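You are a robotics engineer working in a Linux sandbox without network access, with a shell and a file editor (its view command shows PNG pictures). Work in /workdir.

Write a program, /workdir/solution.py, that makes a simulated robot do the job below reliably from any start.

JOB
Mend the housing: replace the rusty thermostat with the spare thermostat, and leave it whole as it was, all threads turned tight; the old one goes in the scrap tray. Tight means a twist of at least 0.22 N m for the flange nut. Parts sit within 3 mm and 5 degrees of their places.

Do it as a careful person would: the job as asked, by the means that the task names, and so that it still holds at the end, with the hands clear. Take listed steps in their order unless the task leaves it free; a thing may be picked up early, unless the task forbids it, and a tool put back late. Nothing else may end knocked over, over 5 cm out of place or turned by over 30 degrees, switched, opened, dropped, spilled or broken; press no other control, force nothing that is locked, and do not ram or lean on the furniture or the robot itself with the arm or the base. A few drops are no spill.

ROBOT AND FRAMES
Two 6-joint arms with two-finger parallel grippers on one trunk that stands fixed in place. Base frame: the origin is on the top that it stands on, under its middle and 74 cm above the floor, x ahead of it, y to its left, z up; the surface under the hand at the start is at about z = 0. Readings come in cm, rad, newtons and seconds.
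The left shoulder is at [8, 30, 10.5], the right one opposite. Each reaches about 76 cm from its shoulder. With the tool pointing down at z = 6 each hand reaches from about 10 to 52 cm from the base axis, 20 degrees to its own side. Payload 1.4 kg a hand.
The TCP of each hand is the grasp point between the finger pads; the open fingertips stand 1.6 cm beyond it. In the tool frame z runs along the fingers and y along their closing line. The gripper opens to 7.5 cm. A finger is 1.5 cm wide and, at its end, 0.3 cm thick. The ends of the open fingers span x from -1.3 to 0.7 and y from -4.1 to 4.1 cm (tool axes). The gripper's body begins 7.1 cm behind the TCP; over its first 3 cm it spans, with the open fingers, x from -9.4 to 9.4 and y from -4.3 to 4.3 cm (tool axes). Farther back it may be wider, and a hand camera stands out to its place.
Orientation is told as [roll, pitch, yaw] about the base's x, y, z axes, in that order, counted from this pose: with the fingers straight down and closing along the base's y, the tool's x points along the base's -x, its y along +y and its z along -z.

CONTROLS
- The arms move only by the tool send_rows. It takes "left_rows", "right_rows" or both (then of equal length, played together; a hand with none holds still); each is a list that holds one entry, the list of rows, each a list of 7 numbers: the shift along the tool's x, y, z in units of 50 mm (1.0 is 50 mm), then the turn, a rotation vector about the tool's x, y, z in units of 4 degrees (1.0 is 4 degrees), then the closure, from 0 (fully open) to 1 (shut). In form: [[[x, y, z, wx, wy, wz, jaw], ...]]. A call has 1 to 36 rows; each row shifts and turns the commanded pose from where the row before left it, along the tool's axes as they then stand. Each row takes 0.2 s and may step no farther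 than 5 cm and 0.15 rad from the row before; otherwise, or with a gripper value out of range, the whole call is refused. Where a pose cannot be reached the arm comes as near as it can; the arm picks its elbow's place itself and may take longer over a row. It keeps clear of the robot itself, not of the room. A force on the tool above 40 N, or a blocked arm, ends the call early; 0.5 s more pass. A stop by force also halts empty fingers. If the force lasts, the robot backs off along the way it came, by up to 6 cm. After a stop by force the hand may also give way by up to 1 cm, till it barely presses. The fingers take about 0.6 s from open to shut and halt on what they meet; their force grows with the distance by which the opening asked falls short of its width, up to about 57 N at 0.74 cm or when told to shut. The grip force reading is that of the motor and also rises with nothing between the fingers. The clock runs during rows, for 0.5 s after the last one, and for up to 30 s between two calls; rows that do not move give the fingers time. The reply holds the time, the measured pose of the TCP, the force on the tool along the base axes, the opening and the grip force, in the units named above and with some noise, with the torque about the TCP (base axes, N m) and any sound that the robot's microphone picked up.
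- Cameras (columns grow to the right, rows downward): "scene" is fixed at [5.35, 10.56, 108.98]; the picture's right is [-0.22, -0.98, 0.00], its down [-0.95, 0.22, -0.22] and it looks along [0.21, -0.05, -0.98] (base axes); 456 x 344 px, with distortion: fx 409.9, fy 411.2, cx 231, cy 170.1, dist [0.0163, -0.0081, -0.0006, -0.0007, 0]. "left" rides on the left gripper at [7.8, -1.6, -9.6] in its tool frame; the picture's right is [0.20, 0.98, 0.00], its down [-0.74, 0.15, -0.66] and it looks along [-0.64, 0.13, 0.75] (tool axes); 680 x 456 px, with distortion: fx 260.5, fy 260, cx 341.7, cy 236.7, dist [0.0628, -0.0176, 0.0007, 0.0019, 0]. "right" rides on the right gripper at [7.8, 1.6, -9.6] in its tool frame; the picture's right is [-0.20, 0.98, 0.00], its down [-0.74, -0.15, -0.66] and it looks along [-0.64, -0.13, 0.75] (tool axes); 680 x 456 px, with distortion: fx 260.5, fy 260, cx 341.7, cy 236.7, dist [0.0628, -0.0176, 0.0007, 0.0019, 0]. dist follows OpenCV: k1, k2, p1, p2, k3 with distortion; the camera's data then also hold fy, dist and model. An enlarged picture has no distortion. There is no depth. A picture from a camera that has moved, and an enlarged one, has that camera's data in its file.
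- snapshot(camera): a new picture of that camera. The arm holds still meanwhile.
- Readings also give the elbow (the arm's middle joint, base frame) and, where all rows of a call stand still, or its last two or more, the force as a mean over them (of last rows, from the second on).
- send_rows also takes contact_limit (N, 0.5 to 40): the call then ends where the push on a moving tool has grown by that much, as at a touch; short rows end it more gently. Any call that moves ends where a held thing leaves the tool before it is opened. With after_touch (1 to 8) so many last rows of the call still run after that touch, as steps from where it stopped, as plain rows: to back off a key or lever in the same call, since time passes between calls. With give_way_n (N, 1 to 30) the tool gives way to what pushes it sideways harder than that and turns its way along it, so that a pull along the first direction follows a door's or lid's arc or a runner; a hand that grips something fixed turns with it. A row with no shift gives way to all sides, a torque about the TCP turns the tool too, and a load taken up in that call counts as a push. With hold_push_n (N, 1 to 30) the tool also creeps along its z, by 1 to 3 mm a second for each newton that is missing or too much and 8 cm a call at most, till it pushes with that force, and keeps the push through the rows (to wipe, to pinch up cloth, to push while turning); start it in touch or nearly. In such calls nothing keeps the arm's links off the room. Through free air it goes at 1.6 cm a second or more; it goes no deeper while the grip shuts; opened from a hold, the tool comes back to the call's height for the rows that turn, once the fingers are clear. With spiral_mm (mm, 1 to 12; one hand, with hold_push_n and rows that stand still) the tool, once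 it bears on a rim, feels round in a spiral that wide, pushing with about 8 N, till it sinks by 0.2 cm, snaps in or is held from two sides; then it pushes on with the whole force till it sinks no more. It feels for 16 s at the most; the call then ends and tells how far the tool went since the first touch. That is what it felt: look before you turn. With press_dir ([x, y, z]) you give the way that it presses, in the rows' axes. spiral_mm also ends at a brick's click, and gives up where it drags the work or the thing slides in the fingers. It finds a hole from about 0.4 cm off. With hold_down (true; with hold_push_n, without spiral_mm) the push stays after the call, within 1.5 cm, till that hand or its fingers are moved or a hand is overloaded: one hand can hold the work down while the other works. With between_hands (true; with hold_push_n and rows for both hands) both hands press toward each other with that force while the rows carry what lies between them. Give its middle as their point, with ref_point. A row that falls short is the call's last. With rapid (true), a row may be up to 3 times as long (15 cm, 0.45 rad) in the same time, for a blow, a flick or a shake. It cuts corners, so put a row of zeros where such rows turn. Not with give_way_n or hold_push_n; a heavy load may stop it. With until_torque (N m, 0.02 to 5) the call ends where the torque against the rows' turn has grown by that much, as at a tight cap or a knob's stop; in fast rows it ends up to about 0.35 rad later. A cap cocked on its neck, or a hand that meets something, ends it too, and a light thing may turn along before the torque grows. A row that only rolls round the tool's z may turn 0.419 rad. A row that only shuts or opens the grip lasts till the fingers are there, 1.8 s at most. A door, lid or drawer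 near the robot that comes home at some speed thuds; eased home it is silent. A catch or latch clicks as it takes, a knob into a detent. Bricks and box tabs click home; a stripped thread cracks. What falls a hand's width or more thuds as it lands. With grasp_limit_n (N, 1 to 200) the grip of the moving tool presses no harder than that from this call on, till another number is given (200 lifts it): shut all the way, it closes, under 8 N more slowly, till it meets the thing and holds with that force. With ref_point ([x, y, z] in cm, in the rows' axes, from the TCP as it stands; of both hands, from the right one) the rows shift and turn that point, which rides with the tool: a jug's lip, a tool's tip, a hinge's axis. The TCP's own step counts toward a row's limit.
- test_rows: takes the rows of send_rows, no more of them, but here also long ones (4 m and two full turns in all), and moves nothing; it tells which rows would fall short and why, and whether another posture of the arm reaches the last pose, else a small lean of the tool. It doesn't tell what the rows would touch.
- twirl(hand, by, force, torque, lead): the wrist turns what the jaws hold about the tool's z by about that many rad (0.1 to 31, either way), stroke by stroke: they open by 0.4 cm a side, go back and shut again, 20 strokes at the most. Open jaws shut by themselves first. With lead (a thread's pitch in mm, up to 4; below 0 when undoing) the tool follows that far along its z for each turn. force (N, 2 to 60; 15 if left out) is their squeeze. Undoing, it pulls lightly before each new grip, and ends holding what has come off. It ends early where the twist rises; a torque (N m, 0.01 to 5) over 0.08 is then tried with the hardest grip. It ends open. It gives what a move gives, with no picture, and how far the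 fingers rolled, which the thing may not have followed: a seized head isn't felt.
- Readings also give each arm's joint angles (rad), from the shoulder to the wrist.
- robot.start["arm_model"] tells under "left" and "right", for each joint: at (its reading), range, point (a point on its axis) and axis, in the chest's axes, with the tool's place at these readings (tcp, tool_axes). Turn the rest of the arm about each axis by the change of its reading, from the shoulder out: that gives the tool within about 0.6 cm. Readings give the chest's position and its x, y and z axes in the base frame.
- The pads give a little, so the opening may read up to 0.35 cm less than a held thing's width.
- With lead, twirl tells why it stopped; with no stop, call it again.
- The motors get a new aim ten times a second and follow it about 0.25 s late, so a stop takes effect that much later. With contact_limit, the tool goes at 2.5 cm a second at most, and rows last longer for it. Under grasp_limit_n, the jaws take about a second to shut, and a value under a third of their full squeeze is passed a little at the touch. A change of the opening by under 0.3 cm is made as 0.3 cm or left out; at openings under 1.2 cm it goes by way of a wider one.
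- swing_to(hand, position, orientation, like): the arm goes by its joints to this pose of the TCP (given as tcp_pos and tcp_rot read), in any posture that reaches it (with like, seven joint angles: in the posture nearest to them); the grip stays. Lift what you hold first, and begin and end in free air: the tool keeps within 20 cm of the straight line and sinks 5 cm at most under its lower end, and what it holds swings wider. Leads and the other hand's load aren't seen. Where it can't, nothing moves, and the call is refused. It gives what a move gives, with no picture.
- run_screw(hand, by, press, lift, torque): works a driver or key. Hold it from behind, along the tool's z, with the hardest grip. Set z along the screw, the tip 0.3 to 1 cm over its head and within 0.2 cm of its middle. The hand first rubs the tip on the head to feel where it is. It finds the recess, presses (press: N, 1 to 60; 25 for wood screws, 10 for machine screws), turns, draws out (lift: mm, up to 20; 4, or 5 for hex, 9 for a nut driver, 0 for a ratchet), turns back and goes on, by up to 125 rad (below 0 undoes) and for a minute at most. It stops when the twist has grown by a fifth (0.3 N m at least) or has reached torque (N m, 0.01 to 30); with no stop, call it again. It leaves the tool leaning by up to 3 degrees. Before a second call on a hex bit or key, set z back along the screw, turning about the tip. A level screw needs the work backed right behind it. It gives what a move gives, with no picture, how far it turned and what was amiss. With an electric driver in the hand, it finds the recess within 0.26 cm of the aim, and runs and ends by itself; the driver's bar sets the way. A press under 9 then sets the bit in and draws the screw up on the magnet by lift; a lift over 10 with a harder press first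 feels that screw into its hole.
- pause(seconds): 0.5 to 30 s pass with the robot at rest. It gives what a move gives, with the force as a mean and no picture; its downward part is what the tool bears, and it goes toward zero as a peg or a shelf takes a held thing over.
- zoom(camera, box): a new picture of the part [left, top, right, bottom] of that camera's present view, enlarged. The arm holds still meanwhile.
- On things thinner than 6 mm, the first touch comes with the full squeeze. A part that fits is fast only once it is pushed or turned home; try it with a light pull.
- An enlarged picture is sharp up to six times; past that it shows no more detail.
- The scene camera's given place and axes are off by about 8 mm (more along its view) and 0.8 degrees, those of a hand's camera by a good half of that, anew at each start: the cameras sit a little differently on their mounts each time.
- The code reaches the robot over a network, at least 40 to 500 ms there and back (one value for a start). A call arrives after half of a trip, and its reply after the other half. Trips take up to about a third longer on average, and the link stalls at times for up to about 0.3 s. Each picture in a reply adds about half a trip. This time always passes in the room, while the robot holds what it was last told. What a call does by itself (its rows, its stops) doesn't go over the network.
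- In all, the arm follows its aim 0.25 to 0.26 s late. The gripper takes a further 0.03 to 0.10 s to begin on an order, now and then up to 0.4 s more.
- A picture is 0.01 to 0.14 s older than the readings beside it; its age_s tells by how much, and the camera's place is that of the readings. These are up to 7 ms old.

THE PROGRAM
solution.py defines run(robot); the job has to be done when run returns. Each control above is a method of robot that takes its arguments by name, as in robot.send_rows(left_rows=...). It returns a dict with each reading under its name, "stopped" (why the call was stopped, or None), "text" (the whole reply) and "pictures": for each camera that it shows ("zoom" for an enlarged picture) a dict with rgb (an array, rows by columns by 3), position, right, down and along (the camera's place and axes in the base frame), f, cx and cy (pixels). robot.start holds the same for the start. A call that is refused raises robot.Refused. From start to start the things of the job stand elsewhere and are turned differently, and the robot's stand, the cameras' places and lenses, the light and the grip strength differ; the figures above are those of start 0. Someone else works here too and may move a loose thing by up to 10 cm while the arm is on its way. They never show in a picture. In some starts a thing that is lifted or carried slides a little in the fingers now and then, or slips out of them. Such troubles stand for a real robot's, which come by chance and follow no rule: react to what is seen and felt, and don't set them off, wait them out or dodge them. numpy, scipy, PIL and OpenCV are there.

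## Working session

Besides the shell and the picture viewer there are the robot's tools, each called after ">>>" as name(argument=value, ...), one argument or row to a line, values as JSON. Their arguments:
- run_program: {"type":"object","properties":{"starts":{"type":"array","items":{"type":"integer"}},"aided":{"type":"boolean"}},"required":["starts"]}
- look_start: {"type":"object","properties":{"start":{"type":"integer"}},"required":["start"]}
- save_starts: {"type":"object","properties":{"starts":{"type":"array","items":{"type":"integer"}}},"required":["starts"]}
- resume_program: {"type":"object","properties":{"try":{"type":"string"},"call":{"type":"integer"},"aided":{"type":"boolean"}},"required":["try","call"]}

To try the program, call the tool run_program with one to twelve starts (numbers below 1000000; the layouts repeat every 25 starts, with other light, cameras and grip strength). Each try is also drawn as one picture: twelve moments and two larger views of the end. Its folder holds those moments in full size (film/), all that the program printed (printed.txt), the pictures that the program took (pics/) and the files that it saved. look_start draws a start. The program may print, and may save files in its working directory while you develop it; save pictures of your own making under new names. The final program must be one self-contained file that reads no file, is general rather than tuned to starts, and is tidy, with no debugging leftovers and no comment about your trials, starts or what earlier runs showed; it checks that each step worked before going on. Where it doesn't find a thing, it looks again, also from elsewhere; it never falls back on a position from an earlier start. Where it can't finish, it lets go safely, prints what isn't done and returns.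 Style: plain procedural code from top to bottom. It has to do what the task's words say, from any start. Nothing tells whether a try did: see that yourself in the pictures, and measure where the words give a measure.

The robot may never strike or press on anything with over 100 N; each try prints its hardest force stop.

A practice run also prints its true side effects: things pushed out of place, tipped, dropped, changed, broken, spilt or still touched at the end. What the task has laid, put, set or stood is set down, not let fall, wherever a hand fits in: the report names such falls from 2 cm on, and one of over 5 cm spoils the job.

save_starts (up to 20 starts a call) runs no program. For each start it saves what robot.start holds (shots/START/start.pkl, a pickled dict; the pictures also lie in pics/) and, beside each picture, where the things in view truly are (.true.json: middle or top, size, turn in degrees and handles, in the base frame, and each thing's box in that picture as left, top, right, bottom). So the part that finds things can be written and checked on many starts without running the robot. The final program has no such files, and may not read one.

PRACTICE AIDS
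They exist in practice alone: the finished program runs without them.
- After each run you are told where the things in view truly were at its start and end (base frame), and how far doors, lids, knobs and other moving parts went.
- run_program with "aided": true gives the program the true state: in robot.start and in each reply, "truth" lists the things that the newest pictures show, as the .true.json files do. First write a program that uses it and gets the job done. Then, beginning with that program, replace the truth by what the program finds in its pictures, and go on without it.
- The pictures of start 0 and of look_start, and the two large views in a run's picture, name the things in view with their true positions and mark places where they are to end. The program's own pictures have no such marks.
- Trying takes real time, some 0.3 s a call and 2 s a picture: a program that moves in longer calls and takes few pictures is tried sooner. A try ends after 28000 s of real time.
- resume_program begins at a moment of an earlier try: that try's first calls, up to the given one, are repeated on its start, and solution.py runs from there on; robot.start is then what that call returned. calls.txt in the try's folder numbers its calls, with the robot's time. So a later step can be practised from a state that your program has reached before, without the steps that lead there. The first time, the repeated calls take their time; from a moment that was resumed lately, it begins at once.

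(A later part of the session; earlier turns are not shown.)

```bash
cd /workdir && cat src/h_nut.py src/y_main.py
```

```text
# ---------------------------------------------------------------- the nuts

NUT_OPEN = 2.           # the jaws' opening between two strokes
PITCH = .125
NUT_FREE = STUD_TOP - .27       # an undone nut rests on the stud's tip at this height
NUT_GRIP = frame((.2, 0, .27 + TIP), TOOL_DOWN)
TIGHT = .34             # N m as read: the 0.22 that the job asks for, the wrist's friction, and a margin


def stud(name, height, yaw=0.):
    """The pose of a nut on its stud; yaw is counted in the base frame."""
    return frame(apply(pose_of('housing'), (0, things[name]['side'] * STUD_Y, height)), yaw=yaw)


def choose_strokes(name):
    """Note the hand, and the sixth of a turn through which it has most room to work this nut."""
    solids, points, options = BODY + finger_model(NUT_OPEN), obstacles(*NUTS), []
    points = points[(points[:, 2] > NUT_SEAT + .2) & (norm(points[:, :2] - stud(name, 0)[:2, 3], axis=1) > .6)]
    outward = yaw_of(pose_of('housing')) + 90 * things[name]['side']
    for hand in hands.values():
        for first in outward + np.arange(-94, 35, 2):
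            spare = min(reach_to_spare(hand, stud(name, z, yaw) @ NUT_GRIP)
                        for z in (NUT_SEAT, NUT_FREE + 1.2) for yaw in (first, first + 60))
            if spare > 2:
                gaps = [room(solids, stud(name, NUT_SEAT, first + turn) @ NUT_GRIP, points)
                        for turn in range(0, 61, 10)]
                merit = np.minimum(gaps, .6).mean() + .05 * min(spare, 4) - abs(first + 30 - outward) / 1000
                options.append((merit, hand['name'], first))
    if not options:
        raise Trouble(f'neither hand reaches the {name}')
    things[name].update(hand=hands[max(options)[1]], first=max(options)[2])


def hand_yaw(hand, name):
    """The yaw of the hand that works this nut, in the range of its strokes."""
    middle = things[name]['first'] + 30
    return middle + wrap(heading(-hand['pose'][:3, 0]) - middle)


def arc(hand, name, end, step=7.6, push=0.):
    """Poses that turn the hand round the nut's axis to this yaw, in steps of about so many degrees."""
    begin = hand_yaw(hand, name)
    yaws = np.linspace(begin, end, max(1, int(round(abs(end - begin) / step))) + 1)[1:]
    return [stud(name, height_of(name) - push, yaw) @ NUT_GRIP for yaw in yaws]


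def go_round(hand, name, yaw):
    """Open the jaws and go round the nut to this yaw."""
    path = arc(hand, name, yaw)
    follow(hand, path, NUT_OPEN)
    step_to(hand, path[-1])
    note_sag(hand, path[-1], .3)
    trim(hand, path[-1], .2)
    if miss(hand['pose'], path[-1]) > .45:
        raise Mishap(f"the fingers don't get round the {name}")


def measure_nut(hand, name):
    locate_hand(hand)
    if not any(measure(hand, name, spread(aside, aside, rise, 1, 1, 15)) for aside, rise in ((.05, .1), (.15, .3))):
        lose(name, "isn't on its stud")


def view_nut(hand, name):
    """Measure the hand and the nut, from the end of the stroke where the pipe hides least of it."""
    go_round(hand, name, things[name]['first'] + 60 * (things[name]['side'] < 0))
    measure_nut(hand, name)


def over_nut(name, height):
    """The hand's pose for gripping the nut if it were at this height, turned where the fingers have room."""
    return stud(name, height, things[name]['first'] + 30 - 15 * things[name]['side']) @ NUT_GRIP


def inspect_nut(name):
    """Measure a nut from above, without touching anything; give its yaw."""
    hand = things[name]['hand']
    ready_jaws(hand, things[name]['opening'])
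    travel(hand, aloft(hand, over_nut(name, NUT_FREE + 2), 0))
    measure_nut(hand, name)
    return yaw_of(pose_of(name))


def reach_nut(hand, name):
    """Bring the open fingers down round a nut that is on its stud."""
    inspect_nut(name)
    move(hand, over_nut(name, NUT_FREE + .9), .1, .4)
    move(hand, over_nut(name, height_of(name)), .35, .4)
    if hand['pose'][2, 3] > over_nut(name, height_of(name))[2, 3] + .35:
        raise Mishap(f"the fingers don't get round the {name}")


def turn_nut(hand, name, end, step=7.6, push=0., **options):
    """Grip the nut and turn it until the hand has this yaw; tell whether it got there without a stop."""
    begin = hand_yaw(hand, name)
    done = follow(hand, arc(hand, name, end, step, push), 0, **options)
    yaw = hand_yaw(hand, name)
    put(name, stud(name, min(height_of(name) + PITCH * (yaw - begin) / 360, NUT_FREE), yaw), 'housing')
    if hand['width'] < 1:
        raise Mishap(f"the fingers don't have the {name}")
    return done


def stroke(hand, name, way, **options):
    """Go back with open jaws to a pair of flats, and turn the nut: way is 1 to undo it, -1 to do it up."""
    end = things[name]['first'] + 30 + 30 * way
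    go_round(hand, name, end - way * ((way * (end - yaw_of(pose_of(name))) - 5) % 60 + 5))
    return turn_nut(hand, name, end, **options)


def lifts_off(hand, name):
    """Pull lightly on the gripped nut; if it comes, the hand holds it from now on."""
    gripping = hand['pose']
    follow(hand, line(gripping, raised(gripping, .8), .2))
    if hand['pose'][2, 3] - gripping[2, 3] > .4:
        put(name, hand['pose'] @ inv(NUT_GRIP), hand['name'])
        return True
    follow(hand, [gripping])
    return False


def undo_nut(name):
    """Unscrew a nut, lift it off and park it on the bench."""
    find(name)
    if things[name]['on'] == 'housing':
        choose_strokes(name)
        hand = things[name]['hand']
        reach_nut(hand, name)
        for count in range(1, 80):
            stroke(hand, name, 1)
            if height_of(name) > NUT_FREE - .04 and lifts_off(hand, name):
                break
            if count % 6 == 1:
                view_nut(hand, name)
        else:
            raise Trouble(f"the {name} doesn't come off")
    bring(name, bench_goals)


def stud_goal(name):
    return [(0, stud(name, NUT_FREE, things[name]['first'] + 60))]


def start_thread(hand, name, goal):
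    """Set the held nut on its stud and turn it until a pull no longer lifts it."""
    for _ in range(4):
        insert(hand, name, goal)
        if not workable(hand, name, goal, inv(things[name]['pose'])):
            raise Mishap(f'the {name} has slid in the fingers')
        set_jaws(hand, 0)
        put(name, pose_of(name), 'housing')
        turn_nut(hand, name, things[name]['first'], 4, .3)
        for _ in range(3):
            stroke(hand, name, -1, push=.3)
        if not lifts_off(hand, name):
            return
    raise Mishap(f"the {name} doesn't take the thread")


def twist_at_rest(hand):
    """The mean of several readings of the twist against doing the nut up."""
    return np.mean([take_in(link['robot'].pause(seconds=.5))[hand['name'] + '_torque'][2] for _ in range(5)])


def wind_up(hand, name):
    """Twist the gripped nut harder by small steps; tell whether it resists with the wanted twist."""
    flats = hand['width']
    for yaw in np.arange(hand_yaw(hand, name) - 1.5, things[name]['first'] - 3, -1.5):
        turn_nut(hand, name, yaw)
        pried = hand['width'] - flats       # the nut's corners pry the jaws open as they begin to slip
        if (hand['torque'][2] > TIGHT - .04 or pried > .06) and twist_at_rest(hand) > TIGHT - .04 * (pried > .06):
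            return True
        if pried > .1:
            break
    return False


def tighten(hand, name):
    """Do the nut up, slowly near its seat, until it is tight."""
    for count in range(1, 80):
        near, loose = height_of(name) < NUT_SEAT + .18, height_of(name) > NUT_FREE - .12
        stopped = not stroke(hand, name, -1, step=2.5 if near else 7.6, push=.3 * loose, until_torque=.15)
        if stopped and wind_up(hand, name):
            break
        if stopped or count % 6 == 0:
            view_nut(hand, name)
    else:
        raise Trouble(f"the {name} doesn't come tight")
    gripped = hand_yaw(hand, name)
    set_jaws(hand, NUT_OPEN)
    withdraw(hand, 2.4)
    things[name]['tight at'] = inspect_nut(name)
    if wrap(things[name]['tight at'] - gripped, 60) > 7:
        raise Mishap(f'the {name} has turned back')
    if height_of(name) > NUT_SEAT + .25:
        raise Trouble(f'the {name} binds above its seat')


def refit_nut(name):
    """Put a nut back on its stud, unless it is there, and tighten it."""
    hand = things[name]['hand']
    find(name)
    if things[name]['on'] == 'housing':
        reach_nut(hand, name)
    else:
        bring(name, stud_goal, 'housing', start_thread)
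    tighten(hand, name)


def secure_nuts():
    """Work on one nut may nudge the elbow, which turns the other back: tighten anew until neither has moved."""
    for _ in range(6):
        moved = next((name for name in NUTS if things[name]['lost']
                      or wrap(inspect_nut(name) - things[name]['tight at'], 60) > 1.5), None)
        if moved is None:
            return
        persist(refit_nut, moved)
    raise Trouble("the nuts don't stay tight")


# ---------------------------------------------------------------- the job

def add_thing(name, model, period=360, stride=180, heights=(0,), match=.5, **handling):
    """Note a thing whose place isn't known yet.

    period is its symmetry in degrees; a search tries its yaw in strides, at these heights; match is the share of
    its edges that a picture has to show. handling gives its seat on the housing, how far it has to rise from there
    to be free, its grips, the waists by which it can be righted, and the jaws' opening and force.
    """
    points = surface_points(model)
    middle = (points.max(0) + points.min(0)) / 2
    things[name] = dict(model=model, pose=EYE, on=None, lost=True, period=period, stride=stride, heights=heights,
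                        match=match, points=points, middle=middle, radius=norm(points - middle, axis=1).max(),
                        top=points[:, 2].max(), span=norm(points[:, :2], axis=1).max(), **handling)


def begin(robot):
    link.update(robot=robot, working=None)
    for name in ('right', 'left'):
        hands[name] = new_hand(name, robot.start)
    take_in(robot.start)
    bare[:] = False
    failed.clear()
    add_thing('housing', HOUSING)
    add_thing('gasket rest', REST, period=180)
    add_thing('tray', TRAY, period=180, stride=90, match=.6)
    add_thing('gasket', GASKET, seat=frame((0, 0, DECK_Z)), stride=90, heights=(REST_TOP, 0),
              grips=[grip for yaw, way in ((0, 1), (180, -1))
                     for grip in pinches(4.5 * way, -.25, yaw) + pinches(-4.7 * way, -.25, yaw, 8)],
              waists=[pinch for turn in (0, 180) for radius, width, bearing, across in
                      ((4.5, 2.2, 0, 90), (3.9, 3., 0, 0), (4., 3.2, 90, 90), (2.9, 1., 33, 33), (2.9, 1., -33, -33))
                      for pinch in waist(radius * level(bearing + turn) + UP * GASKET_THICK / 2, width, [across])],
              opening=3.4, force=12, rise=STUD_TOP - DECK_Z + .25)
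    add_thing('elbow', ELBOW, seat=frame((0, 0, DECK_Z + GASKET_THICK)), grips=pinches(0, 1.15),
              waists=waist((0, 0, 2.2), 5.4) + waist((2.6, 0, 5.83), 3., lean=72.5),
              opening=6.4, force=50, rise=STUD_TOP - DECK_Z - GASKET_THICK + .25)
    for name, side in zip(NUTS, (-1, 1)):
        add_thing(name, NUT, 60, 30, seat=frame((0, side * STUD_Y, NUT_SEAT)), grips=[(0, NUT_GRIP)],
                  waists=waist((0, 0, .45), 1.6), opening=2.4, force=40, rise=.5, side=side)
    bridge = dict(period=180, stride=30, seat=frame((0, 0, THERMOSTAT_SEAT), yaw=90), grips=pinches(0, 3.65),
                  waists=waist((0, 0, 2.92), 5.4), opening=2.4, force=50, rise=DECK_Z - THERMOSTAT_SEAT + .3)
    add_thing('spare thermostat', thermostat_model('steel', 'brass'), **bridge)
    add_thing('old thermostat', thermostat_model('rust', 'rust'), match=.36, heights=(0, TRAY_FLOOR), **bridge)
    for name in ('old thermostat', 'gasket', 'elbow', *NUTS):
        things[name].update(pose=things[name]['seat'], on='housing', lost=False)


def rest_goals(name):
    """The poses that a thing may take on the gasket's rest, with their costs."""
    return [(0, pose_of('gasket rest') @ frame((0, 0, REST_TOP), yaw=yaw)) for yaw in (0, 180)]


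def tray_goals(name):
    """The poses that a thing may take in the tray, with their costs."""
    return [(abs(x) * 2, pose_of('tray') @ frame((x, 0, TRAY_FLOOR), yaw=yaw))
            for x in (0, 2, -2) for yaw in range(0, 360, 20)]


def seat_goals(name):
    """A part's pose on the housing; if it fits both ways round, the way it was before costs less."""
    pose = pose_of('housing') @ things[name]['seat']
    return [(0, pose)] + [(20, pose @ frame(yaw=180))] * (name != 'elbow')


def recover():
    """After a mishap, let go of what isn't properly held and lift the hand clear."""
    hand = hands.get(link['working'])
    if hand is not None:
        if not (load_of(hand) and has_load(hand, load_of(hand))):
            give_up_load(hand)
        withdraw(hand, 3)


def persist(step, *arguments):
    """Do a step, going on from where it stands after each mishap."""
    for attempt in range(12):
        try:
            if attempt:
                recover()
            return step(*arguments)
        except Mishap as mishap:
            print('Trying again:', mishap)
    raise Trouble('it went wrong too often')


def park_load(hand):
    if load_of(hand):
        persist(bring, load_of(hand), bench_goals)


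def clear_away():
    """Set down whatever is still held, and take both hands clear."""
    for step in (park_load, give_up_load, go_home):
        for hand in hands.values():
            try:
                step(hand)
            except Exception as trouble:
                print(f'While clearing away: {trouble}.')


STEPS = [('find the housing and the parts', survey),
         ('take off the right nut', undo_nut, 'right nut'),
         ('take off the left nut', undo_nut, 'left nut'),
         ('take off the elbow', bring, 'elbow', bench_goals),
         ('lay the gasket on its rest', bring, 'gasket', rest_goals, 'gasket rest'),
         ('put the old thermostat in the tray', bring, 'old thermostat', tray_goals, 'tray'),
         ('fit the spare thermostat', bring, 'spare thermostat', seat_goals, 'housing'),
         ('fit the gasket', bring, 'gasket', seat_goals, 'housing'),
         ('fit the elbow', bring, 'elbow', seat_goals, 'housing'),
         ('fit and tighten the left nut', refit_nut, 'left nut'),
         ('fit and tighten the right nut', refit_nut, 'right nut'),
         ('check that both nuts have stayed tight', secure_nuts)]


def run(robot):
    begin(robot)
    for index, (_, *step) in enumerate(STEPS):
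        try:
            persist(*step)
        except Exception as trouble:        # whatever the cause, the hands still have to let go
            print(f"Stopping: {trouble}. Not done: {'; '.join(text for text, *_ in STEPS[index:])}.")
            break
    else:
        print('The thermostat is replaced and both nuts are tight.')
    clear_away()
```

```bash
cd /workdir && cat src/c_fit.py; cat mk.sh mkdev.sh tools/ed.py tools/fakeall.sh
```

```text
# ---------------------------------------------------------------- fitting models to pictures

def camera_pose(picture):
    axes = Rotation.from_matrix(np.c_[picture['right'], picture['down'], picture['along']])
    return frame(picture['position'], axes.as_matrix())


def project(view, points):
    return points[..., :2] / points[..., 2:] * view['f'] + [view['cx'], view['cy']]


def sample(image, pixels):
    shape = pixels.shape[:-1]
    flat = pixels.reshape(len(pixels), -1, 2).astype('f4')
    values = cv2.remap(image, flat, None, cv2.INTER_LINEAR, borderMode=cv2.BORDER_REPLICATE)
    return values.reshape(shape + image.shape[2:])


def edge_maps(view):
    """Colour gradients and, for eight edge directions, the nearest edge pixel."""
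    if 'gradient' not in view:
        image = cv2.GaussianBlur(np.sqrt(view['rgb'].astype('f4') / 255), (0, 0), 1.)
        gx, gy = cv2.Sobel(image, -1, 1, 0) / 8, cv2.Sobel(image, -1, 0, 1) / 8
        floor = max(.006, 3.2 * float(np.median(np.abs(gx).max(2))))
        edges = cv2.Canny((gx * 1e4).astype('i2'), (gy * 1e4).astype('i2'), floor * 1e4, floor * 1.6e4,
                          L2gradient=True) > 0
        angle = np.degrees(np.arctan2(2 * (gx * gy).sum(2), (gx * gx - gy * gy).sum(2))) / 2
        nearest = np.full((8, *edges.shape, 2), -1e3, 'f4')
        for k in range(8):
            chosen = edges & (np.abs(wrap(angle - 22.5 * k, 180)) < 19)
            if chosen.any():
                labels = cv2.distanceTransformWithLabels((~chosen).astype('u1'), cv2.DIST_L2, 3,
                                                         labelType=cv2.DIST_LABEL_PIXEL)[1]
                nearest[k] = np.argwhere(chosen)[:, ::-1][labels - 1]
        view.update(gradient=np.dstack([gx, gy]), nearest=nearest, floor=floor)
    return view


def outline(view, parts, others=(), gap=5., border=4):
    """Points on the visible edges of the parts, and the edges' directions, in the camera's frame.

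    parts and others are lists of (model, pose in the camera's frame); others only hide.
    The points lie gap pixels apart, and border pixels inside the picture.
    """
    rows = [np.zeros((0, 8))]
    for i, (model, pose) in enumerate(parts):
        eye = np.r_[inv(pose)[:3, 3], 1]
        for j, body in enumerate(model):
            if body['show'] == 'none':
                continue
            front = body['faces'] @ eye > 0
            ends = apply(pose, body['points'])[body['edges']]
            ends = ends[((front[:, 0] != front[:, 1]) | front[:, 0] & body['sharp']) & (ends[..., 2] > 1).all(1)]
            if len(ends):
                length = norm(np.diff(project(view, ends), axis=1)[:, 0], axis=1)
                total = np.cumsum(length)
                at = np.arange(gap / 2, total[-1], gap)
                k = np.searchsorted(total, at)
                along = ends[k, 1] - ends[k, 0]
                share = .03 + .94 * (total[k] - at) / length[k]
                rows.append(np.c_[ends[k, 0] + along * share[:, None], along, np.tile([i, j], (len(k), 1))])
    rows = np.vstack(rows)
    pixels = project(view, rows[:, :3])
    rows = rows[(pixels > border).all(1) & (pixels < np.array(view['rgb'].shape[1::-1]) - 1 - border).all(1)]
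    for i, (model, pose) in enumerate([*parts, *others]):
        eye = inv(pose)[:3, 3]
        for j, body in enumerate(model):
            if body['planes'] is None:
                continue
            rays = rows[:, :3] @ pose[:3, :3]
            hidden = entry(body, eye, rays, -.004) < 1
            own = rows[:, 6] == i
            close = np.flatnonzero(own & ~hidden & (norm(eye + rays - body['middle'], axis=1) < body['radius']))
            hidden[close] = (np.c_[eye + rays[close], np.ones(len(close))] @ body['planes'].T).max(1) < .004
            rows = rows[~hidden | own & (rows[:, 7] == j)]
    return rows[:, :3], rows[:, 3:6]


def edge_normals(view, points, directions):
    along = project(view, points + 1e-3 * directions) - project(view, points)
    return np.c_[-along[:, 1], along[:, 0]] / (norm(along, axis=1)[:, None] + 1e-12)


def edge_offsets(view, pixels, normals, reach):
    """How far along each normal the picture's edge lies, and how clear it is (0 to 1)."""
    steps = np.arange(-reach - .5, reach + .6, .5)
    tangents = np.c_[normals[:, 1], -normals[:, 0]]
    line = pixels[:, None] + normals[:, None] * steps[None, :, None]
    slope = np.mean([np.concatenate([sample(view['gradient'][..., c:c + 3], line + k * tangents[:, None])
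                                     for c in (0, 3)], 2) for k in (-1.5, 0, 1.5)], 0)
    across, along = (norm(slope[..., :3] * d[:, None, :1] + slope[..., 3:] * d[:, None, 1:], axis=2)
                     for d in (normals, tangents))
    middle = across[:, 1:-1]
    peak = (middle >= across[:, :-2]) & (middle > across[:, 2:]) & (middle > 2 * along[:, 1:-1])
    merit = (peak & (middle > view['floor'])) * np.minimum(middle, .05) ** .7
    merit = merit * np.exp(-1.6 * (steps[1:-1] / reach) ** 2)
    i, k = np.arange(len(pixels)), merit.argmax(1) + 1
    bend = np.minimum(across[i, k - 1] - 2 * across[i, k] + across[i, k + 1], -1e-9)
    offsets = steps[k] + np.clip(.25 * (across[i, k - 1] - across[i, k + 1]) / bend, -.5, .5)
    return offsets, (merit.max(1) > 0) * np.minimum(across[i, k] / .025, 1)


def edge_samples(shots, pose, count):
    """For each shot: its view, the camera from the group's frame, and edge points and normals."""
    found = []
    for view, camera, parts, others in shots:
        seen = inv(camera) @ pose
        points, directions = outline(edge_maps(view), [(m, seen @ p) for m, p in parts],
                                     [(m, inv(camera) @ p) for m, p in others], 4.)
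        keep = np.linspace(0, len(points) - 1, min(len(points), count // len(shots))).astype(int)
        if len(keep):
            found.append((view, seen, apply(inv(seen), points[keep]),
                          edge_normals(view, points[keep], directions[keep])))
    return found


def pixel_slopes(view, seen, moved, normals):
    """Pixels of group points, and how they shift along the normals with the group's twist."""
    points = apply(seen, moved)
    points[..., 2] = np.maximum(points[..., 2], 1)
    depth = points[..., 2:]
    away = -(normals * points[..., :2]).sum(-1, keepdims=True) / depth
    slope = np.concatenate([np.broadcast_to(normals, moved[..., :2].shape), away], -1) * view['f'] / depth
    slope = slope @ seen[:3, :3]
    return project(view, points), np.concatenate([slope, np.cross(moved, slope)], -1)


def search(shots, pose, sigma, starts):
    """Slide many random guesses onto the nearest edges; return the best few distinct twists."""
    samples = edge_samples(shots, pose, 260)
    count = sum(len(points) for _, _, points, _ in samples)
    if count < 12:
        return [np.zeros(6)]
    x = np.random.default_rng(0).normal(size=(starts, 6)) * sigma * np.linspace(0, 1.5, starts)[:, None] ** .5
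    span = np.sqrt(np.mean(np.concatenate([
        ((pixel_slopes(view, seen, points, normals)[1] * sigma) ** 2).sum(1)
        for view, seen, points, normals in samples])))
    for reach in np.geomspace(np.clip(span / 2, 3, 25), 1.5, 14):
        turns = Rotation.from_rotvec(x[:, 3:]).as_matrix()
        matrix, vector, merit = np.diag(sigma ** -2.)[None], -x / sigma ** 2, 0
        for view, seen, points, normals in samples:
            pixels, slopes = pixel_slopes(view, seen, points @ turns.transpose(0, 2, 1) + x[:, None, :3], normals)
            at = np.clip(pixels.round().astype(int), 0, np.array(view['rgb'].shape[1::-1]) - 1)
            bins = np.round(np.degrees(np.arctan2(normals[:, 1], normals[:, 0])) / 22.5).astype(int) % 8
            miss = view['nearest'][bins[None], at[..., 1], at[..., 0]] - pixels
            weight = 1 / (1 + (miss ** 2).sum(2) / reach ** 2 / 2) ** 2
            weighted = slopes.transpose(0, 2, 1) * (weight * 150 / count / reach ** 2)[:, None]
            matrix = matrix + weighted @ slopes
            vector = vector + (weighted @ (miss * normals).sum(2)[..., None])[..., 0]
            merit = merit + weight.sum(1) / count
        x = x + np.linalg.solve(matrix, vector[..., None])[..., 0]
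    order = np.argsort(-merit + .003 * ((x / sigma) ** 2).sum(1))
    best = [order[0]]
    for k in order[1:]:
        if len(best) < 3 and merit[k] > .85 * merit[best[0]] and norm((x[best] - x[k]) / sigma, axis=1).min() > .5:
            best.append(k)
    return x[best]


def refine(shots, pose, sigma, x):
    """Fit to a fraction of a pixel; return the twist and the share of the edges that match."""
    match = 0.
    for reach in (4., 2.5, 2.):
        samples = edge_samples(shots, pose @ twist(x), 1200)
        if sum(len(points) for _, _, points, _ in samples) < 12:
            return x, 0.
        slopes, offsets, clear = [], [], []
        for view, seen, points, normals in samples:
            pixels, slope = pixel_slopes(view, seen, points, normals)
            offset, weight = edge_offsets(view, pixels, normals, reach)
            slopes.append(slope), offsets.append(offset), clear.append(weight)
        slopes, offsets, clear = map(np.concatenate, (slopes, offsets, clear))
        step = np.zeros(6)
        for _ in range(4):
            miss = offsets - slopes @ step
            weighted = slopes.T * (clear / (1 + (3 * miss / reach) ** 2) * .3)
            step = np.linalg.solve(weighted @ slopes + np.diag(sigma ** -2.), weighted @ offsets - x / sigma ** 2)
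        x = untwist(twist(x) @ twist(step))
        match = float(np.mean((clear > 0) * (.5 + .5 * clear) * np.exp(-(miss / 1.3) ** 2)))
    return x, match


def fit(shots, pose, sigma, starts=60):
    """Fit the pose of a rigid group of parts, and tell how well it matches (0 to 1).

    Each shot is (view, camera pose, parts, others): the parts' poses are in the group's frame,
    all other poses in one common frame. sigma is the doubt about the pose in its own axes.
    """
    results = [refine(shots, pose, sigma, x) for x in search(shots, pose, sigma, starts)]
    x, match = max(results, key=lambda r: r[1] - .002 * ((r[0] / sigma) ** 2).sum())
    return pose @ twist(x), match
#!/bin/bash
cd /workdir; cat src/[a-y]_*.py tools/dev.py "$@" > solution.py; python3 -m py_compile solution.py
#!/bin/bash
cd /workdir; cat src/[a-y]_*.py tools/dev.py "$@" > tools/devbuild.py; python3 -m py_compile tools/devbuild.py
def sub(path,old,new):
    path='/workdir/'+path;s=open(path).read(); assert s.count(old)==1,(path,old,s.count(old)); open(path,'w').write(s.replace(old,new))
def between(path,a,b,new):
    path='/workdir/'+path;s=open(path).read(); i=s.index(a); j=s.index(b,i+1) if b else len(s); open(path,'w').write(s[:i]+new+s[j:])
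#!/bin/bash
seq 0 24 | OMP_NUM_THREADS=1 OPENBLAS_NUM_THREADS=1 xargs -P2 -I{} sh -c 'python3 tools/fake.py {} 2>&1 | cut -c1-150 | sed "s/^/{}: /"; grep -h "plan.*False" /tmp/fake/{}/log.txt | head -1 | sed "s/^/   {}: /"'
```

```bash
cd /workdir && ls runs | tail -30; cat runs/041_start167/printed.txt; ls runs/041_start167; cat tools/cm.py; cat tools/cr.py; cat tools/dev.py
```

```text
038_start157
038_start158
038_start159
038_start160
039_start131
039_start148
040_start131
040_start148
040_start150
040_start154
041_start161
041_start162
041_start163
041_start164
041_start165
041_start166
041_start167
041_start168
041_start169
041_start170
041_start171
041_start172
042_start163
043_start166
043_start167
043_start170
044_start166
045_start166
046_start166
047_start166
Trying again: the right hand was stopped: stopped in row 13 (right hand): the held thing left the tool; the commanded pose is now the measured one
Trying again: the gasket rest isn't where it was
Trying again: the gasket rest isn't where it was
Trying again: the gasket rest isn't where it was
Trying again: the gasket rest isn't where it was
The thermostat is replaced and both nuts are tight.
calls.txt
film
film.png
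pics
printed.txt
solution.py
# montage of a clean run's own pictures: cm.py RUN FIRST LAST STEP (counted in zoom calls by call number)
import sys,glob,cv2,numpy as np
R='/workdir/runs/'+sys.argv[1]
calls=[l.split() for l in open(R+'/calls.txt')]
z=[(int(c[0]),float(c[1])) for c in calls if c[3]=='zoom']
fs=sorted(glob.glob(R+'/pics/*_zoom.png'),key=lambda f:int(f.split('/')[-1].split('_')[0]))
print(len(z),len(fs))
if sys.argv[2]=='list': want=[int(a) for a in sys.argv[3:]]; sel=[(c,f) for c,f in zip(z,fs) if c[0] in want]
else: sel=[(c,f) for c,f in zip(z,fs) if int(sys.argv[2])<=c[0]<=int(sys.argv[3])][::int(sys.argv[4])]
c=6 if len(sel)>20 else 5 if len(sel)>12 else 4 if len(sel)>6 else 3; w=1500//c
ims=[]
for (n,t),f in sel:
    im=cv2.resize(cv2.imread(f),(w,w*456//680),interpolation=cv2.INTER_AREA); im=(255*(im/255.)**.8).astype('u1')
    cv2.putText(im,'%d t%.0f'%(n,t),(3,16),0,.5,(0,255,255),1,cv2.LINE_AA); ims.append(im)
while len(ims)%c: ims.append(ims[0]*0)
cv2.imwrite('/workdir/v/a.png',np.vstack([np.hstack(ims[i:i+c]) for i in range(0,len(ims),c)])); print(len(sel))
# helpers for looking into a clean run offline
exec(open('/workdir/tools/off.py').read())
import json, os
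os.makedirs('/tmp/w/o',exist_ok=True); os.chdir('/tmp/w/o')
def clean(run):
    R='/workdir/runs/'+run
    z=[int(l.split()[0]) for l in open(R+'/calls.txt') if 'zoom' in l]
    fs=sorted(glob.glob(R+'/pics/*_zoom.png'),key=lambda f:int(f.split('/')[-1].split('_')[0]))
    return dict(zip(z,fs))
def cpic(hand,f):
    j=json.load(open(f[:-3]+'json')); j['rgb']=cv2.imread(f)[...,::-1].copy()
    read=camera_pose(j)@inv(hand['given_mount']); t=np.eye(3)-read[:3,:3]@hand['first_axes'].T
    read=frame(t@hand['bias'])@read
    set_reading(hand,read,joints_for(hand,read)); return j


# ================= development only =================
import pickle as _pk, time as _tm, traceback as _tb
np.set_printoptions(precision=2, suppress=True, linewidth=170)
say = print
def print(*a, **k):
    with open('log.txt', 'a') as f: say('%4d %4.0f' % (_N['call'], _N['t']), *a, file=f, **k)
    if str(a[0]).startswith(('Trying', 'Stopping', 'The ')): say('%d t%.0f' % (_N['call'], _N['t']), *a)
_N = dict(fit=0, pic=0, call=-1, t=0); _M = [0]; RESUME = None; LAST = 99
def wrapped(f):
    old = globals()[f.__name__]
    return lambda *a, **k: f(old, *a, **k)
@wrapped
def take_in(old, r):
    _N['call'] += 1; _N['t'] = r['t']
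    if r.get('stopped') or 'out of reach' in r['text']: print('STOP', r['stopped'], [l for l in r['text'].split('\n') if 'reach' in l])
    for l in r['text'].split('\n'):
        if any(w in l.lower() for w in ('sound', 'heard', 'thud', 'click', 'crack')): print('SOUND', l)
    return old(r)
@wrapped
def measure(old, hand, name, sigma, axes=None):
    b = pose_of(name); ok = old(hand, name, sigma, axes); g = gap_between(b, pose_of(name))
    print('  meas', name, ok, 'f%d m%.2f' % (_N['fit'], _M[0]), g[:3], np.degrees(g[3:]).round(1), '->', rel(pose_of(name))); return ok
@wrapped
def locate_hand(old, hand):
    b = hand['pose']; n = _N['fit']; ok = old(hand); g = gap_between(b, hand['pose'])
    if n != _N['fit']: print('  loc', hand['name'], ok, 'f%d m%.2f' % (_N['fit'], _M[0]), g[:3], np.degrees(g[3:]).round(1), 'bias', hand['bias'])
    return ok
def _state():
    return dict(hands={n: {k: v for k, v in h.items() if k != 'lens'} for n, h in hands.items()}, working=link['working'],
                things={n: {k: (v['name'] if k == 'hand' else v) for k, v in t.items() if k in KEEP} for n, t in things.items()})
KEEP = ('pose', 'on', 'lost', 'first', 'hand', 'tight at')
@wrapped
def enlarge(old, hand, box):
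    view = old(hand, box); _N['pic'] += 1; _N['call'] += 1; view['id'] = _N['pic']
    _pk.dump(dict(view={k: v for k, v in view.items() if k != 'rgb'}, png=cv2.imencode('.jpg', view['rgb'], [1, 95])[1], hand=hand['name'], **_state()), open('p%03d.pkl' % _N['pic'], 'wb'))
    return view
@wrapped
def fit(old, shots, pose, sigma, starts=60):
    out, match = old(shots, pose, sigma, starts); _N['fit'] += 1; _M[0] = match
    for k, (view, camera, parts, others) in enumerate(shots):
        im = (255 * (view['rgb'] / 255.) ** .75).astype('u1')
        P, _ = outline(view, [(m, inv(camera) @ out @ p) for m, p in parts], [(m, inv(camera) @ p) for m, p in others], 6)
        for u, v in project(view, P): cv2.circle(im, (int(u * 16), int(v * 16)), 12, (255, 0, 0), -1, cv2.LINE_AA, 4)
        cv2.putText(im, 'f%d p%s m%.2f' % (_N['fit'], view.get('id'), match), (4, 34), 0, .7, (255, 255, 0), 2)
        cv2.imwrite('f%03d%s.jpg' % (_N['fit'], 'abcdefgh'[k] if k else ''), im[..., ::-1], [1, 80])
    return out, match
def rel(pose, base=None):
    p = inv(pose_of('housing') if base is None else base) @ pose
    return '%s yaw %.1f tilt %.1f' % (p[:3, 3], yaw_of(p), tilt_of(p))
def show(hand, tag=''):
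    print(tag, hand['name'][0], rel(hand['pose'] @ frame(axes=TOOL_DOWN)), 'F', hand['force'].round(1), 'T', hand['torque'], 'w', hand['width'])
def checkpoint(tag):
    _pk.dump(dict(_state(), bare=np.packbits(bare), step=_N.get('step'), N=dict(_N), lens={n: dict(h['lens'], rgb=h['lens']['rgb'].shape) for n, h in hands.items()}), open('s%04d.pkl' % _N['call'], 'wb'))
    print('CHECK', tag)
def restore(robot, path):
    global new_hand, take_in
    d = _pk.load(open(path, 'rb')); keep = take_in
    new_hand = lambda n, s: dict(d['hands'][n], lens=dict(d['lens'][n], rgb=np.zeros(d['lens'][n]['rgb'], 'u1'))); take_in = lambda r: r
    begin(robot); take_in = keep
    for n, t in d['things'].items(): things[n].update({k: hands[v] if k == 'hand' else v for k, v in t.items()})
    bare[:] = np.unpackbits(d['bare'])[:bare.size].reshape(bare.shape); link['working'] = d['working']; _N.update(d['N'], **{'in': 0})
    return d['step']
@wrapped
def spot(old, hand, view, name, *a):
    n = _N['fit']; p = old(hand, view, name, *a)
    if _N['fit'] > n: print('spot', name, 'f%d-%d' % (n + 1, _N['fit']), None if p is None else (p[:3, 3], round(yaw_of(p)), 'tilt', round(tilt_of(p))))
    return p
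@wrapped
def plan_carry(old, name, goals):
    t = _tm.process_time(); p = old(name, goals)
    if p is None: print('plan', name, None, '%.1fs' % (_tm.process_time() - t)); return p
    print('plan', name, p[0]['name'], 'tool', rel(p[1] @ p[2] @ frame(axes=TOOL_DOWN)), 'goal', p[3][:3, 3], round(yaw_of(p[3])), p[4], '%.1fs' % (_tm.process_time() - t)); return p
@wrapped
def turn_nut(old, hand, name, end, *a, **k):
    try: return old(hand, name, end, *a, **k)
    finally: show(hand, 'turn to %.0f z%.2f' % (end - yaw_of(pose_of('housing')), height_of(name)))
def _traced(fname, check=False):
    old = globals()[fname]
    def new(hand, *a, **k):
        if check: checkpoint(fname)
        r = old(hand, *a, **k); show(hand, fname + (' %s' % r if r is not None else '')); return r
    globals()[fname] = new
for _f in ('twist_at_rest', 'strip_gasket', 'press_down', 'let_go', 'lifts_off', 'line_up', 'travel', 'move'): _traced(_f)
for _f in ('pick', 'insert', 'tighten', 'set_down'): _traced(_f, True)
@wrapped
def persist(old, step, *a):
    top = any(s[1:] == (step, *a) for s in STEPS) and not _N.get('in')
    if not top: print('PERSIST', step.__name__, a[:1]); return old(step, *a)
    checkpoint('STEP %s %s' % (step.__name__, a[:1])); _N['in'] = 1
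    try: r = old(step, *a)
    finally: _N['in'] = 0
    _N['step'] += 1; return r
@wrapped
def stand_up(old, name):
    checkpoint('stand_up %s %s' % (name, rel(pose_of(name)))); return old(name)
@wrapped
def plan_standing(old, hand, name, grip, opening):
    t = _tm.process_time(); p = old(hand, name, grip, opening)
    print('standing', hand['name'], 'take', rel(pose_of(name) @ grip @ frame(axes=TOOL_DOWN)), None if p is None else ('goal', rel(p), 'tool', rel(p @ grip @ frame(axes=TOOL_DOWN))), '%.1fs' % (_tm.process_time() - t)); return p
_run = run
def run(robot):
    global begin
    try:
        global RESUME
        if isinstance(RESUME, list):
            when = lambda r, c: next(float(l.split()[1]) for l in open('/workdir/runs/%s/calls.txt' % r) if l.split()[0] == str(c))
            RESUME = '/workdir/runs/%s/s%04d.pkl' % min(RESUME, key=lambda rc: abs(when(*rc) - robot.start['t']))
        _N['step'] = restore(robot, RESUME) if RESUME else 0
        if RESUME and tilt_of(pose_of('gasket')) > 90: put('gasket', pose_of('gasket') @ frame((0, 0, .3), TOOL_DOWN))
        if RESUME: begin = lambda r: None
        STEPS[:] = STEPS[_N['step']:LAST + 1]
        _run(robot)
    except Exception:
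        print(_tb.format_exc()); say(_tb.format_exc()[-400:])
```

```bash
cd /workdir && awk '{printf "%s:%s:%s  ", $1,$2,$4}' runs/041_start167/calls.txt | fold -w 200 | sed -n 28,62p; cat shots/167/*/*scene.true.json 2>/dev/null | head -5; ls shots | head -50
```

```text
9:swing_to  285:461.5:send_rows  286:464.6:send_rows  287:465.4:swing_to  288:465.5:zoom  289:466.1:zoom  290:467.5:send_rows  291:468.3:swing_to  292:470.9:send_rows  293:473.8:send_rows  294:474.6:s
wing_to  295:477.2:send_rows  296:479.9:send_rows  297:480.7:swing_to  298:483.3:send_rows  299:486.0:send_rows  300:486.8:swing_to  301:489.4:send_rows  302:492.5:send_rows  303:493.3:swing_to  304:4
95.9:send_rows  305:498.8:send_rows  306:499.6:swing_to  307:502.2:send_rows  308:505.0:send_rows  309:505.9:swing_to  310:505.9:zoom  311:506.6:zoom  312:507.9:send_rows  313:508.8:swing_to  314:511.
4:send_rows  315:515.1:send_rows  316:515.9:swing_to  317:518.5:send_rows  318:521.4:send_rows  319:522.2:swing_to  320:524.8:send_rows  321:527.7:send_rows  322:528.5:swing_to  323:531.1:send_rows  3
24:533.8:send_rows  325:534.6:swing_to  326:537.2:send_rows  327:540.1:send_rows  328:541.0:swing_to  329:543.6:send_rows  330:546.2:send_rows  331:547.0:swing_to  332:547.1:zoom  333:547.8:zoom  334:
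549.1:send_rows  335:550.0:swing_to  336:550.8:swing_to  337:551.6:swing_to  338:554.3:send_rows  339:557.1:send_rows  340:557.9:swing_to  341:560.5:send_rows  342:563.4:send_rows  343:564.2:swing_to 
 344:566.8:send_rows  345:569.5:send_rows  346:570.4:swing_to  347:573.0:send_rows  348:575.9:send_rows  349:576.7:swing_to  350:579.3:send_rows  351:583.0:send_rows  352:583.8:swing_to  353:586.4:sen
d_rows  354:589.3:send_rows  355:590.1:swing_to  356:590.2:zoom  357:590.8:zoom  358:592.1:send_rows  359:593.0:swing_to  360:595.6:send_rows  361:598.5:send_rows  362:599.3:swing_to  363:602.0:send_r
ows  364:604.6:send_rows  365:605.4:swing_to  366:608.0:send_rows  367:609.7:send_rows  368:610.5:send_rows  369:613.1:send_rows  370:613.9:swing_to  371:616.6:send_rows  372:618.2:send_rows  373:619.
0:send_rows  374:621.6:send_rows  375:622.5:swing_to  376:625.1:send_rows  377:626.7:send_rows  378:627.5:send_rows  379:630.6:send_rows  380:631.4:swing_to  381:634.2:send_rows  382:635.9:send_rows  
383:640.6:send_rows  384:641.4:swing_to  385:641.5:zoom  386:641.8:zoom  387:643.6:send_rows  388:644.5:swing_to  389:644.5:zoom  390:645.7:send_rows  391:647.5:send_rows  392:648.5:send_rows  393:649
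.7:send_rows  394:651.1:send_rows  395:651.2:zoom  396:653.0:send_rows  397:661.9:send_rows  398:662.7:swing_to  399:662.8:zoom  400:663.4:zoom  401:664.8:send_rows  402:665.6:swing_to  403:665.7:zoom
  404:666.2:zoom  405:667.8:send_rows  406:668.6:swing_to  407:669.5:swing_to  408:669.5:zoom  409:670.1:zoom  410:671.2:send_rows  411:672.0:swing_to  412:673.8:send_rows  413:675.2:send_rows  414:67
6.0:swing_to  415:676.1:zoom  416:676.7:zoom  417:677.2:zoom  418:679.1:send_rows  419:679.2:zoom  420:684.0:send_rows  421:685.0:send_rows  422:686.4:send_rows  423:688.9:send_rows  424:689.7:swing_t
o  425:689.8:zoom  426:690.5:zoom  427:691.1:zoom  428:698.4:send_rows  429:701.2:send_rows  430:702.0:swing_to  431:702.1:zoom  432:702.6:zoom  433:705.7:send_rows  434:706.5:swing_to  435:707.3:swin
g_to  436:707.4:zoom  437:707.9:zoom  438:709.4:send_rows  439:710.2:swing_to  440:710.3:zoom  441:710.7:zoom  442:711.8:send_rows  443:713.0:send_rows  444:714.2:send_rows  445:715.1:swing_to  446:71
5.2:zoom  447:719.0:send_rows  448:719.8:swing_to  449:720.6:swing_to  450:720.8:zoom  451:721.0:zoom  452:722.9:send_rows  453:723.7:swing_to  454:723.8:zoom  455:724.9:send_rows  456:725.7:swing_to 
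 457:727.5:send_rows  458:728.3:send_rows  459:729.3:send_rows  460:730.6:send_rows  461:730.7:zoom  462:732.5:send_rows  463:733.5:send_rows  464:736.8:send_rows  465:737.6:swing_to  466:738.5:swing_
to  467:738.5:zoom  468:739.0:zoom  469:740.3:send_rows  470:741.1:swing_to  471:741.9:swing_to  472:742.8:swing_to  473:743.6:swing_to  474:743.7:zoom  475:744.1:zoom  476:745.7:send_rows  477:746.5:
swing_to  478:746.6:zoom  479:747.1:zoom  480:748.2:send_rows  481:749.0:swing_to  482:751.0:send_rows  483:753.2:send_rows  484:754.1:swing_to  485:754.2:zoom  486:757.6:send_rows  487:758.4:swing_to
  488:759.2:swing_to  489:760.1:swing_to  490:760.2:zoom  491:765.6:send_rows  492:768.3:send_rows  493:769.1:swing_to  494:769.2:zoom  495:769.6:zoom  496:770.0:zoom  497:772.2:send_rows  498:773.0:s
wing_to  499:773.1:zoom  500:773.5:zoom  501:773.9:zoom  502:777.3:send_rows  503:778.1:swing_to  504:778.2:zoom  505:778.6:zoom  506:778.9:zoom  507:781.3:send_rows  508:782.1:swing_to  509:782.2:zoo
m  510:782.6:zoom  511:783.0:zoom  512:783.5:zoom  513:784.0:zoom  514:786.4:send_rows  515:787.2:swing_to  516:787.3:zoom  517:787.6:zoom  518:788.0:zoom  519:791.9:send_rows  520:792.7:send_rows  52
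1:792.8:zoom  522:793.1:zoom  523:793.6:zoom  524:794.1:zoom  525:798.5:send_rows  526:799.4:swing_to  527:799.5:zoom  528:799.8:zoom  529:803.3:send_rows  530:806.5:send_rows  531:807.3:swing_to  532
:807.4:zoom  533:807.7:zoom  534:809.8:send_rows  535:810.6:swing_to  536:810.7:zoom  537:811.1:zoom  538:811.5:zoom  539:811.9:zoom  540:813.6:send_rows  541:816.7:send_rows  542:817.5:swing_to  543:
818.3:swing_to  544:819.2:swing_to  545:819.3:zoom  546:825.4:send_rows  547:828.1:send_rows  548:828.9:swing_to  549:829.0:zoom  550:829.5:zoom  551:829.8:zoom  552:832.1:send_rows  553:832.9:send_ro
ws  554:833.0:zoom  555:833.5:zoom  556:833.8:zoom  557:837.3:send_rows  558:838.1:swing_to  559:838.2:zoom  560:838.6:zoom  561:839.0:zoom  562:841.5:send_rows  563:842.3:swing_to  564:842.4:zoom  56
5:842.7:zoom  566:843.1:zoom  567:843.5:zoom  568:846.0:send_rows  569:846.8:swing_to  570:846.9:zoom  571:847.3:zoom  572:847.7:zoom  573:851.5:send_rows  574:852.4:swing_to  575:852.5:zoom  576:852.
8:zoom  577:853.4:zoom  578:853.9:zoom  579:858.4:send_rows  580:859.2:swing_to  581:859.3:zoom  582:859.6:zoom  583:863.1:send_rows  584:866.2:send_rows  585:867.1:swing_to  586:867.2:zoom  587:867.6
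:zoom  588:868.0:zoom  589:868.4:zoom  590:870.2:send_rows  591:872.9:send_rows  592:873.7:swing_to  593:873.8:zoom  594:880.0:send_rows  595:882.7:send_rows  596:883.5:swing_to  597:883.6:zoom  598:8
84.1:zoom  599:884.5:zoom  600:886.8:send_rows  601:887.6:swing_to  602:887.7:zoom  603:888.1:zoom  604:888.4:zoom  605:889.0:zoom  606:892.4:send_rows  607:893.2:swing_to  608:893.3:zoom  609:893.7:z
oom  610:894.1:zoom  611:896.5:send_rows  612:897.4:swing_to  613:897.5:zoom  614:897.9:zoom  615:898.2:zoom  616:900.7:send_rows  617:901.5:swing_to  618:901.6:zoom  619:902.0:zoom  620:902.4:zoom  6
21:906.3:send_rows  622:907.1:swing_to  623:907.2:zoom  624:907.6:zoom  625:908.1:zoom  626:908.5:zoom  627:912.9:send_rows  628:913.7:swing_to  629:913.8:zoom  630:914.1:zoom  631:917.6:send_rows  63
2:920.7:send_rows  633:921.5:swing_to  634:921.6:zoom  635:922.0:zoom  636:924.2:send_rows  637:925.0:swing_to  638:925.1:zoom  639:925.5:zoom  640:925.9:zoom  641:926.3:zoom  642:928.1:send_rows  643
:931.1:send_rows  644:932.0:swing_to  645:932.1:zoom  646:937.8:send_rows  647:940.5:send_rows  648:941.3:swing_to  649:941.4:zoom  650:941.8:zoom  651:942.2:zoom  652:944.4:send_rows  653:945.2:send_
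0
1
10
11
12
13
14
15
16
17
18
19
2
20
21
22
23
24
25
26
27
3
4
5
6
7
8
9
```

View /workdir/runs/041_start167/film.png

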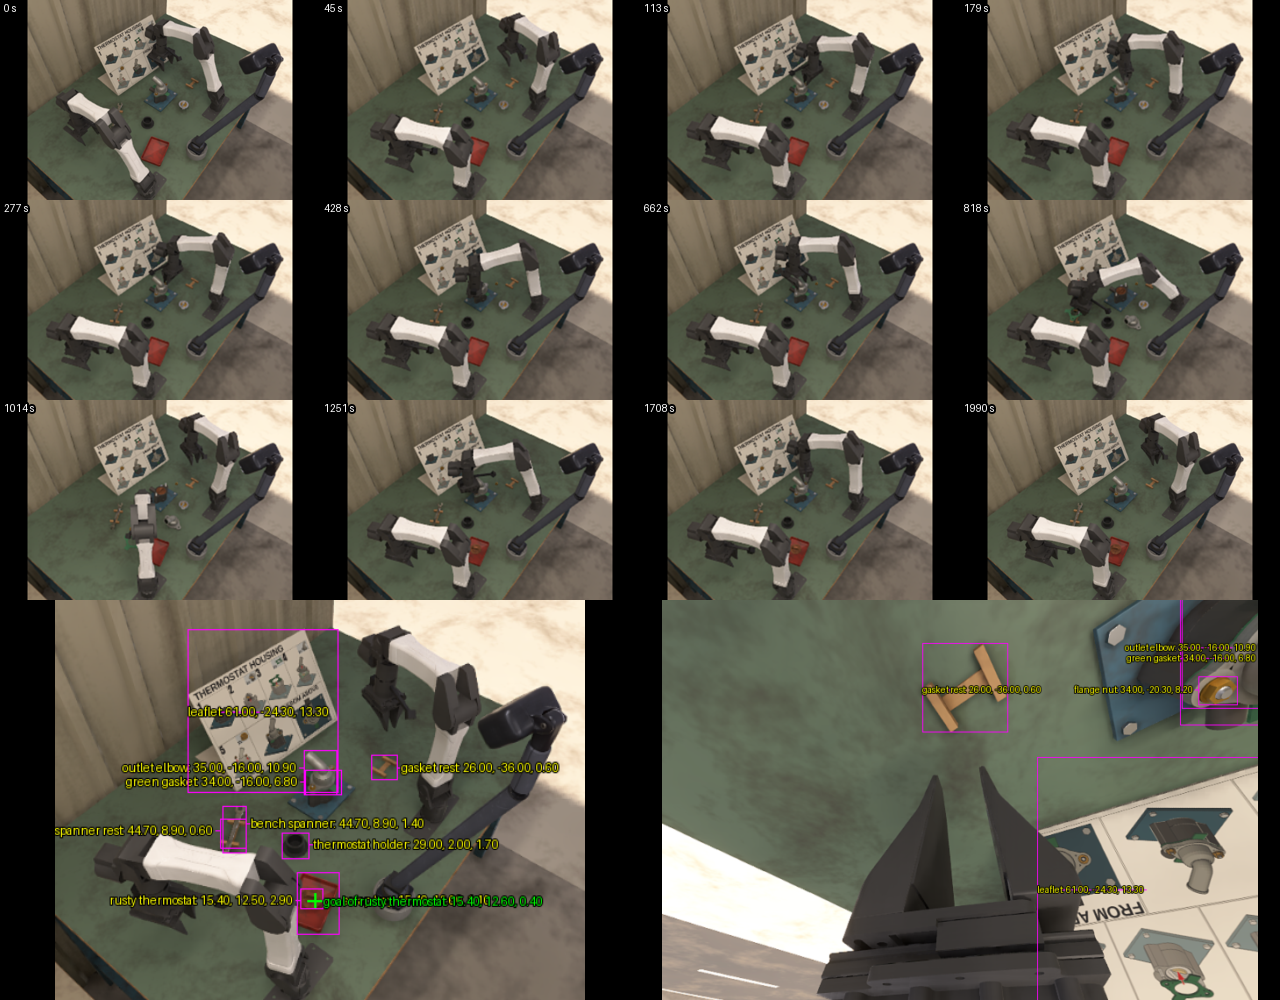

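```bash
cd /workdir && python3 tools/cm.py 041_start167 478 596 2; grep -n "spot\|gasket rest" runs/043_start167/log.txt | head -20
```

```text
348 348
31
3:  18   16 spot housing f3-4 (array([ 33.61, -16.2 ,  -0.31]), 1, 'tilt', 2)
6:  24   19 spot gasket rest f7-8 None
7:  25   19 spot spare thermostat f9-14 (array([ 19.84, -18.7 ,  -0.27]), 99, 'tilt', 0)
8:  26   19 spot tray f15-16 (array([14.75, 12.06,  0.01]), 107, 'tilt', 0)
11:  31   27 spot gasket rest f19-19 (array([44.33,  8.46,  0.03]), 28, 'tilt', 1)
17:  44   47 spot housing f24-25 (array([ 33.82, -16.39,   0.65]), 2, 'tilt', 2)
```

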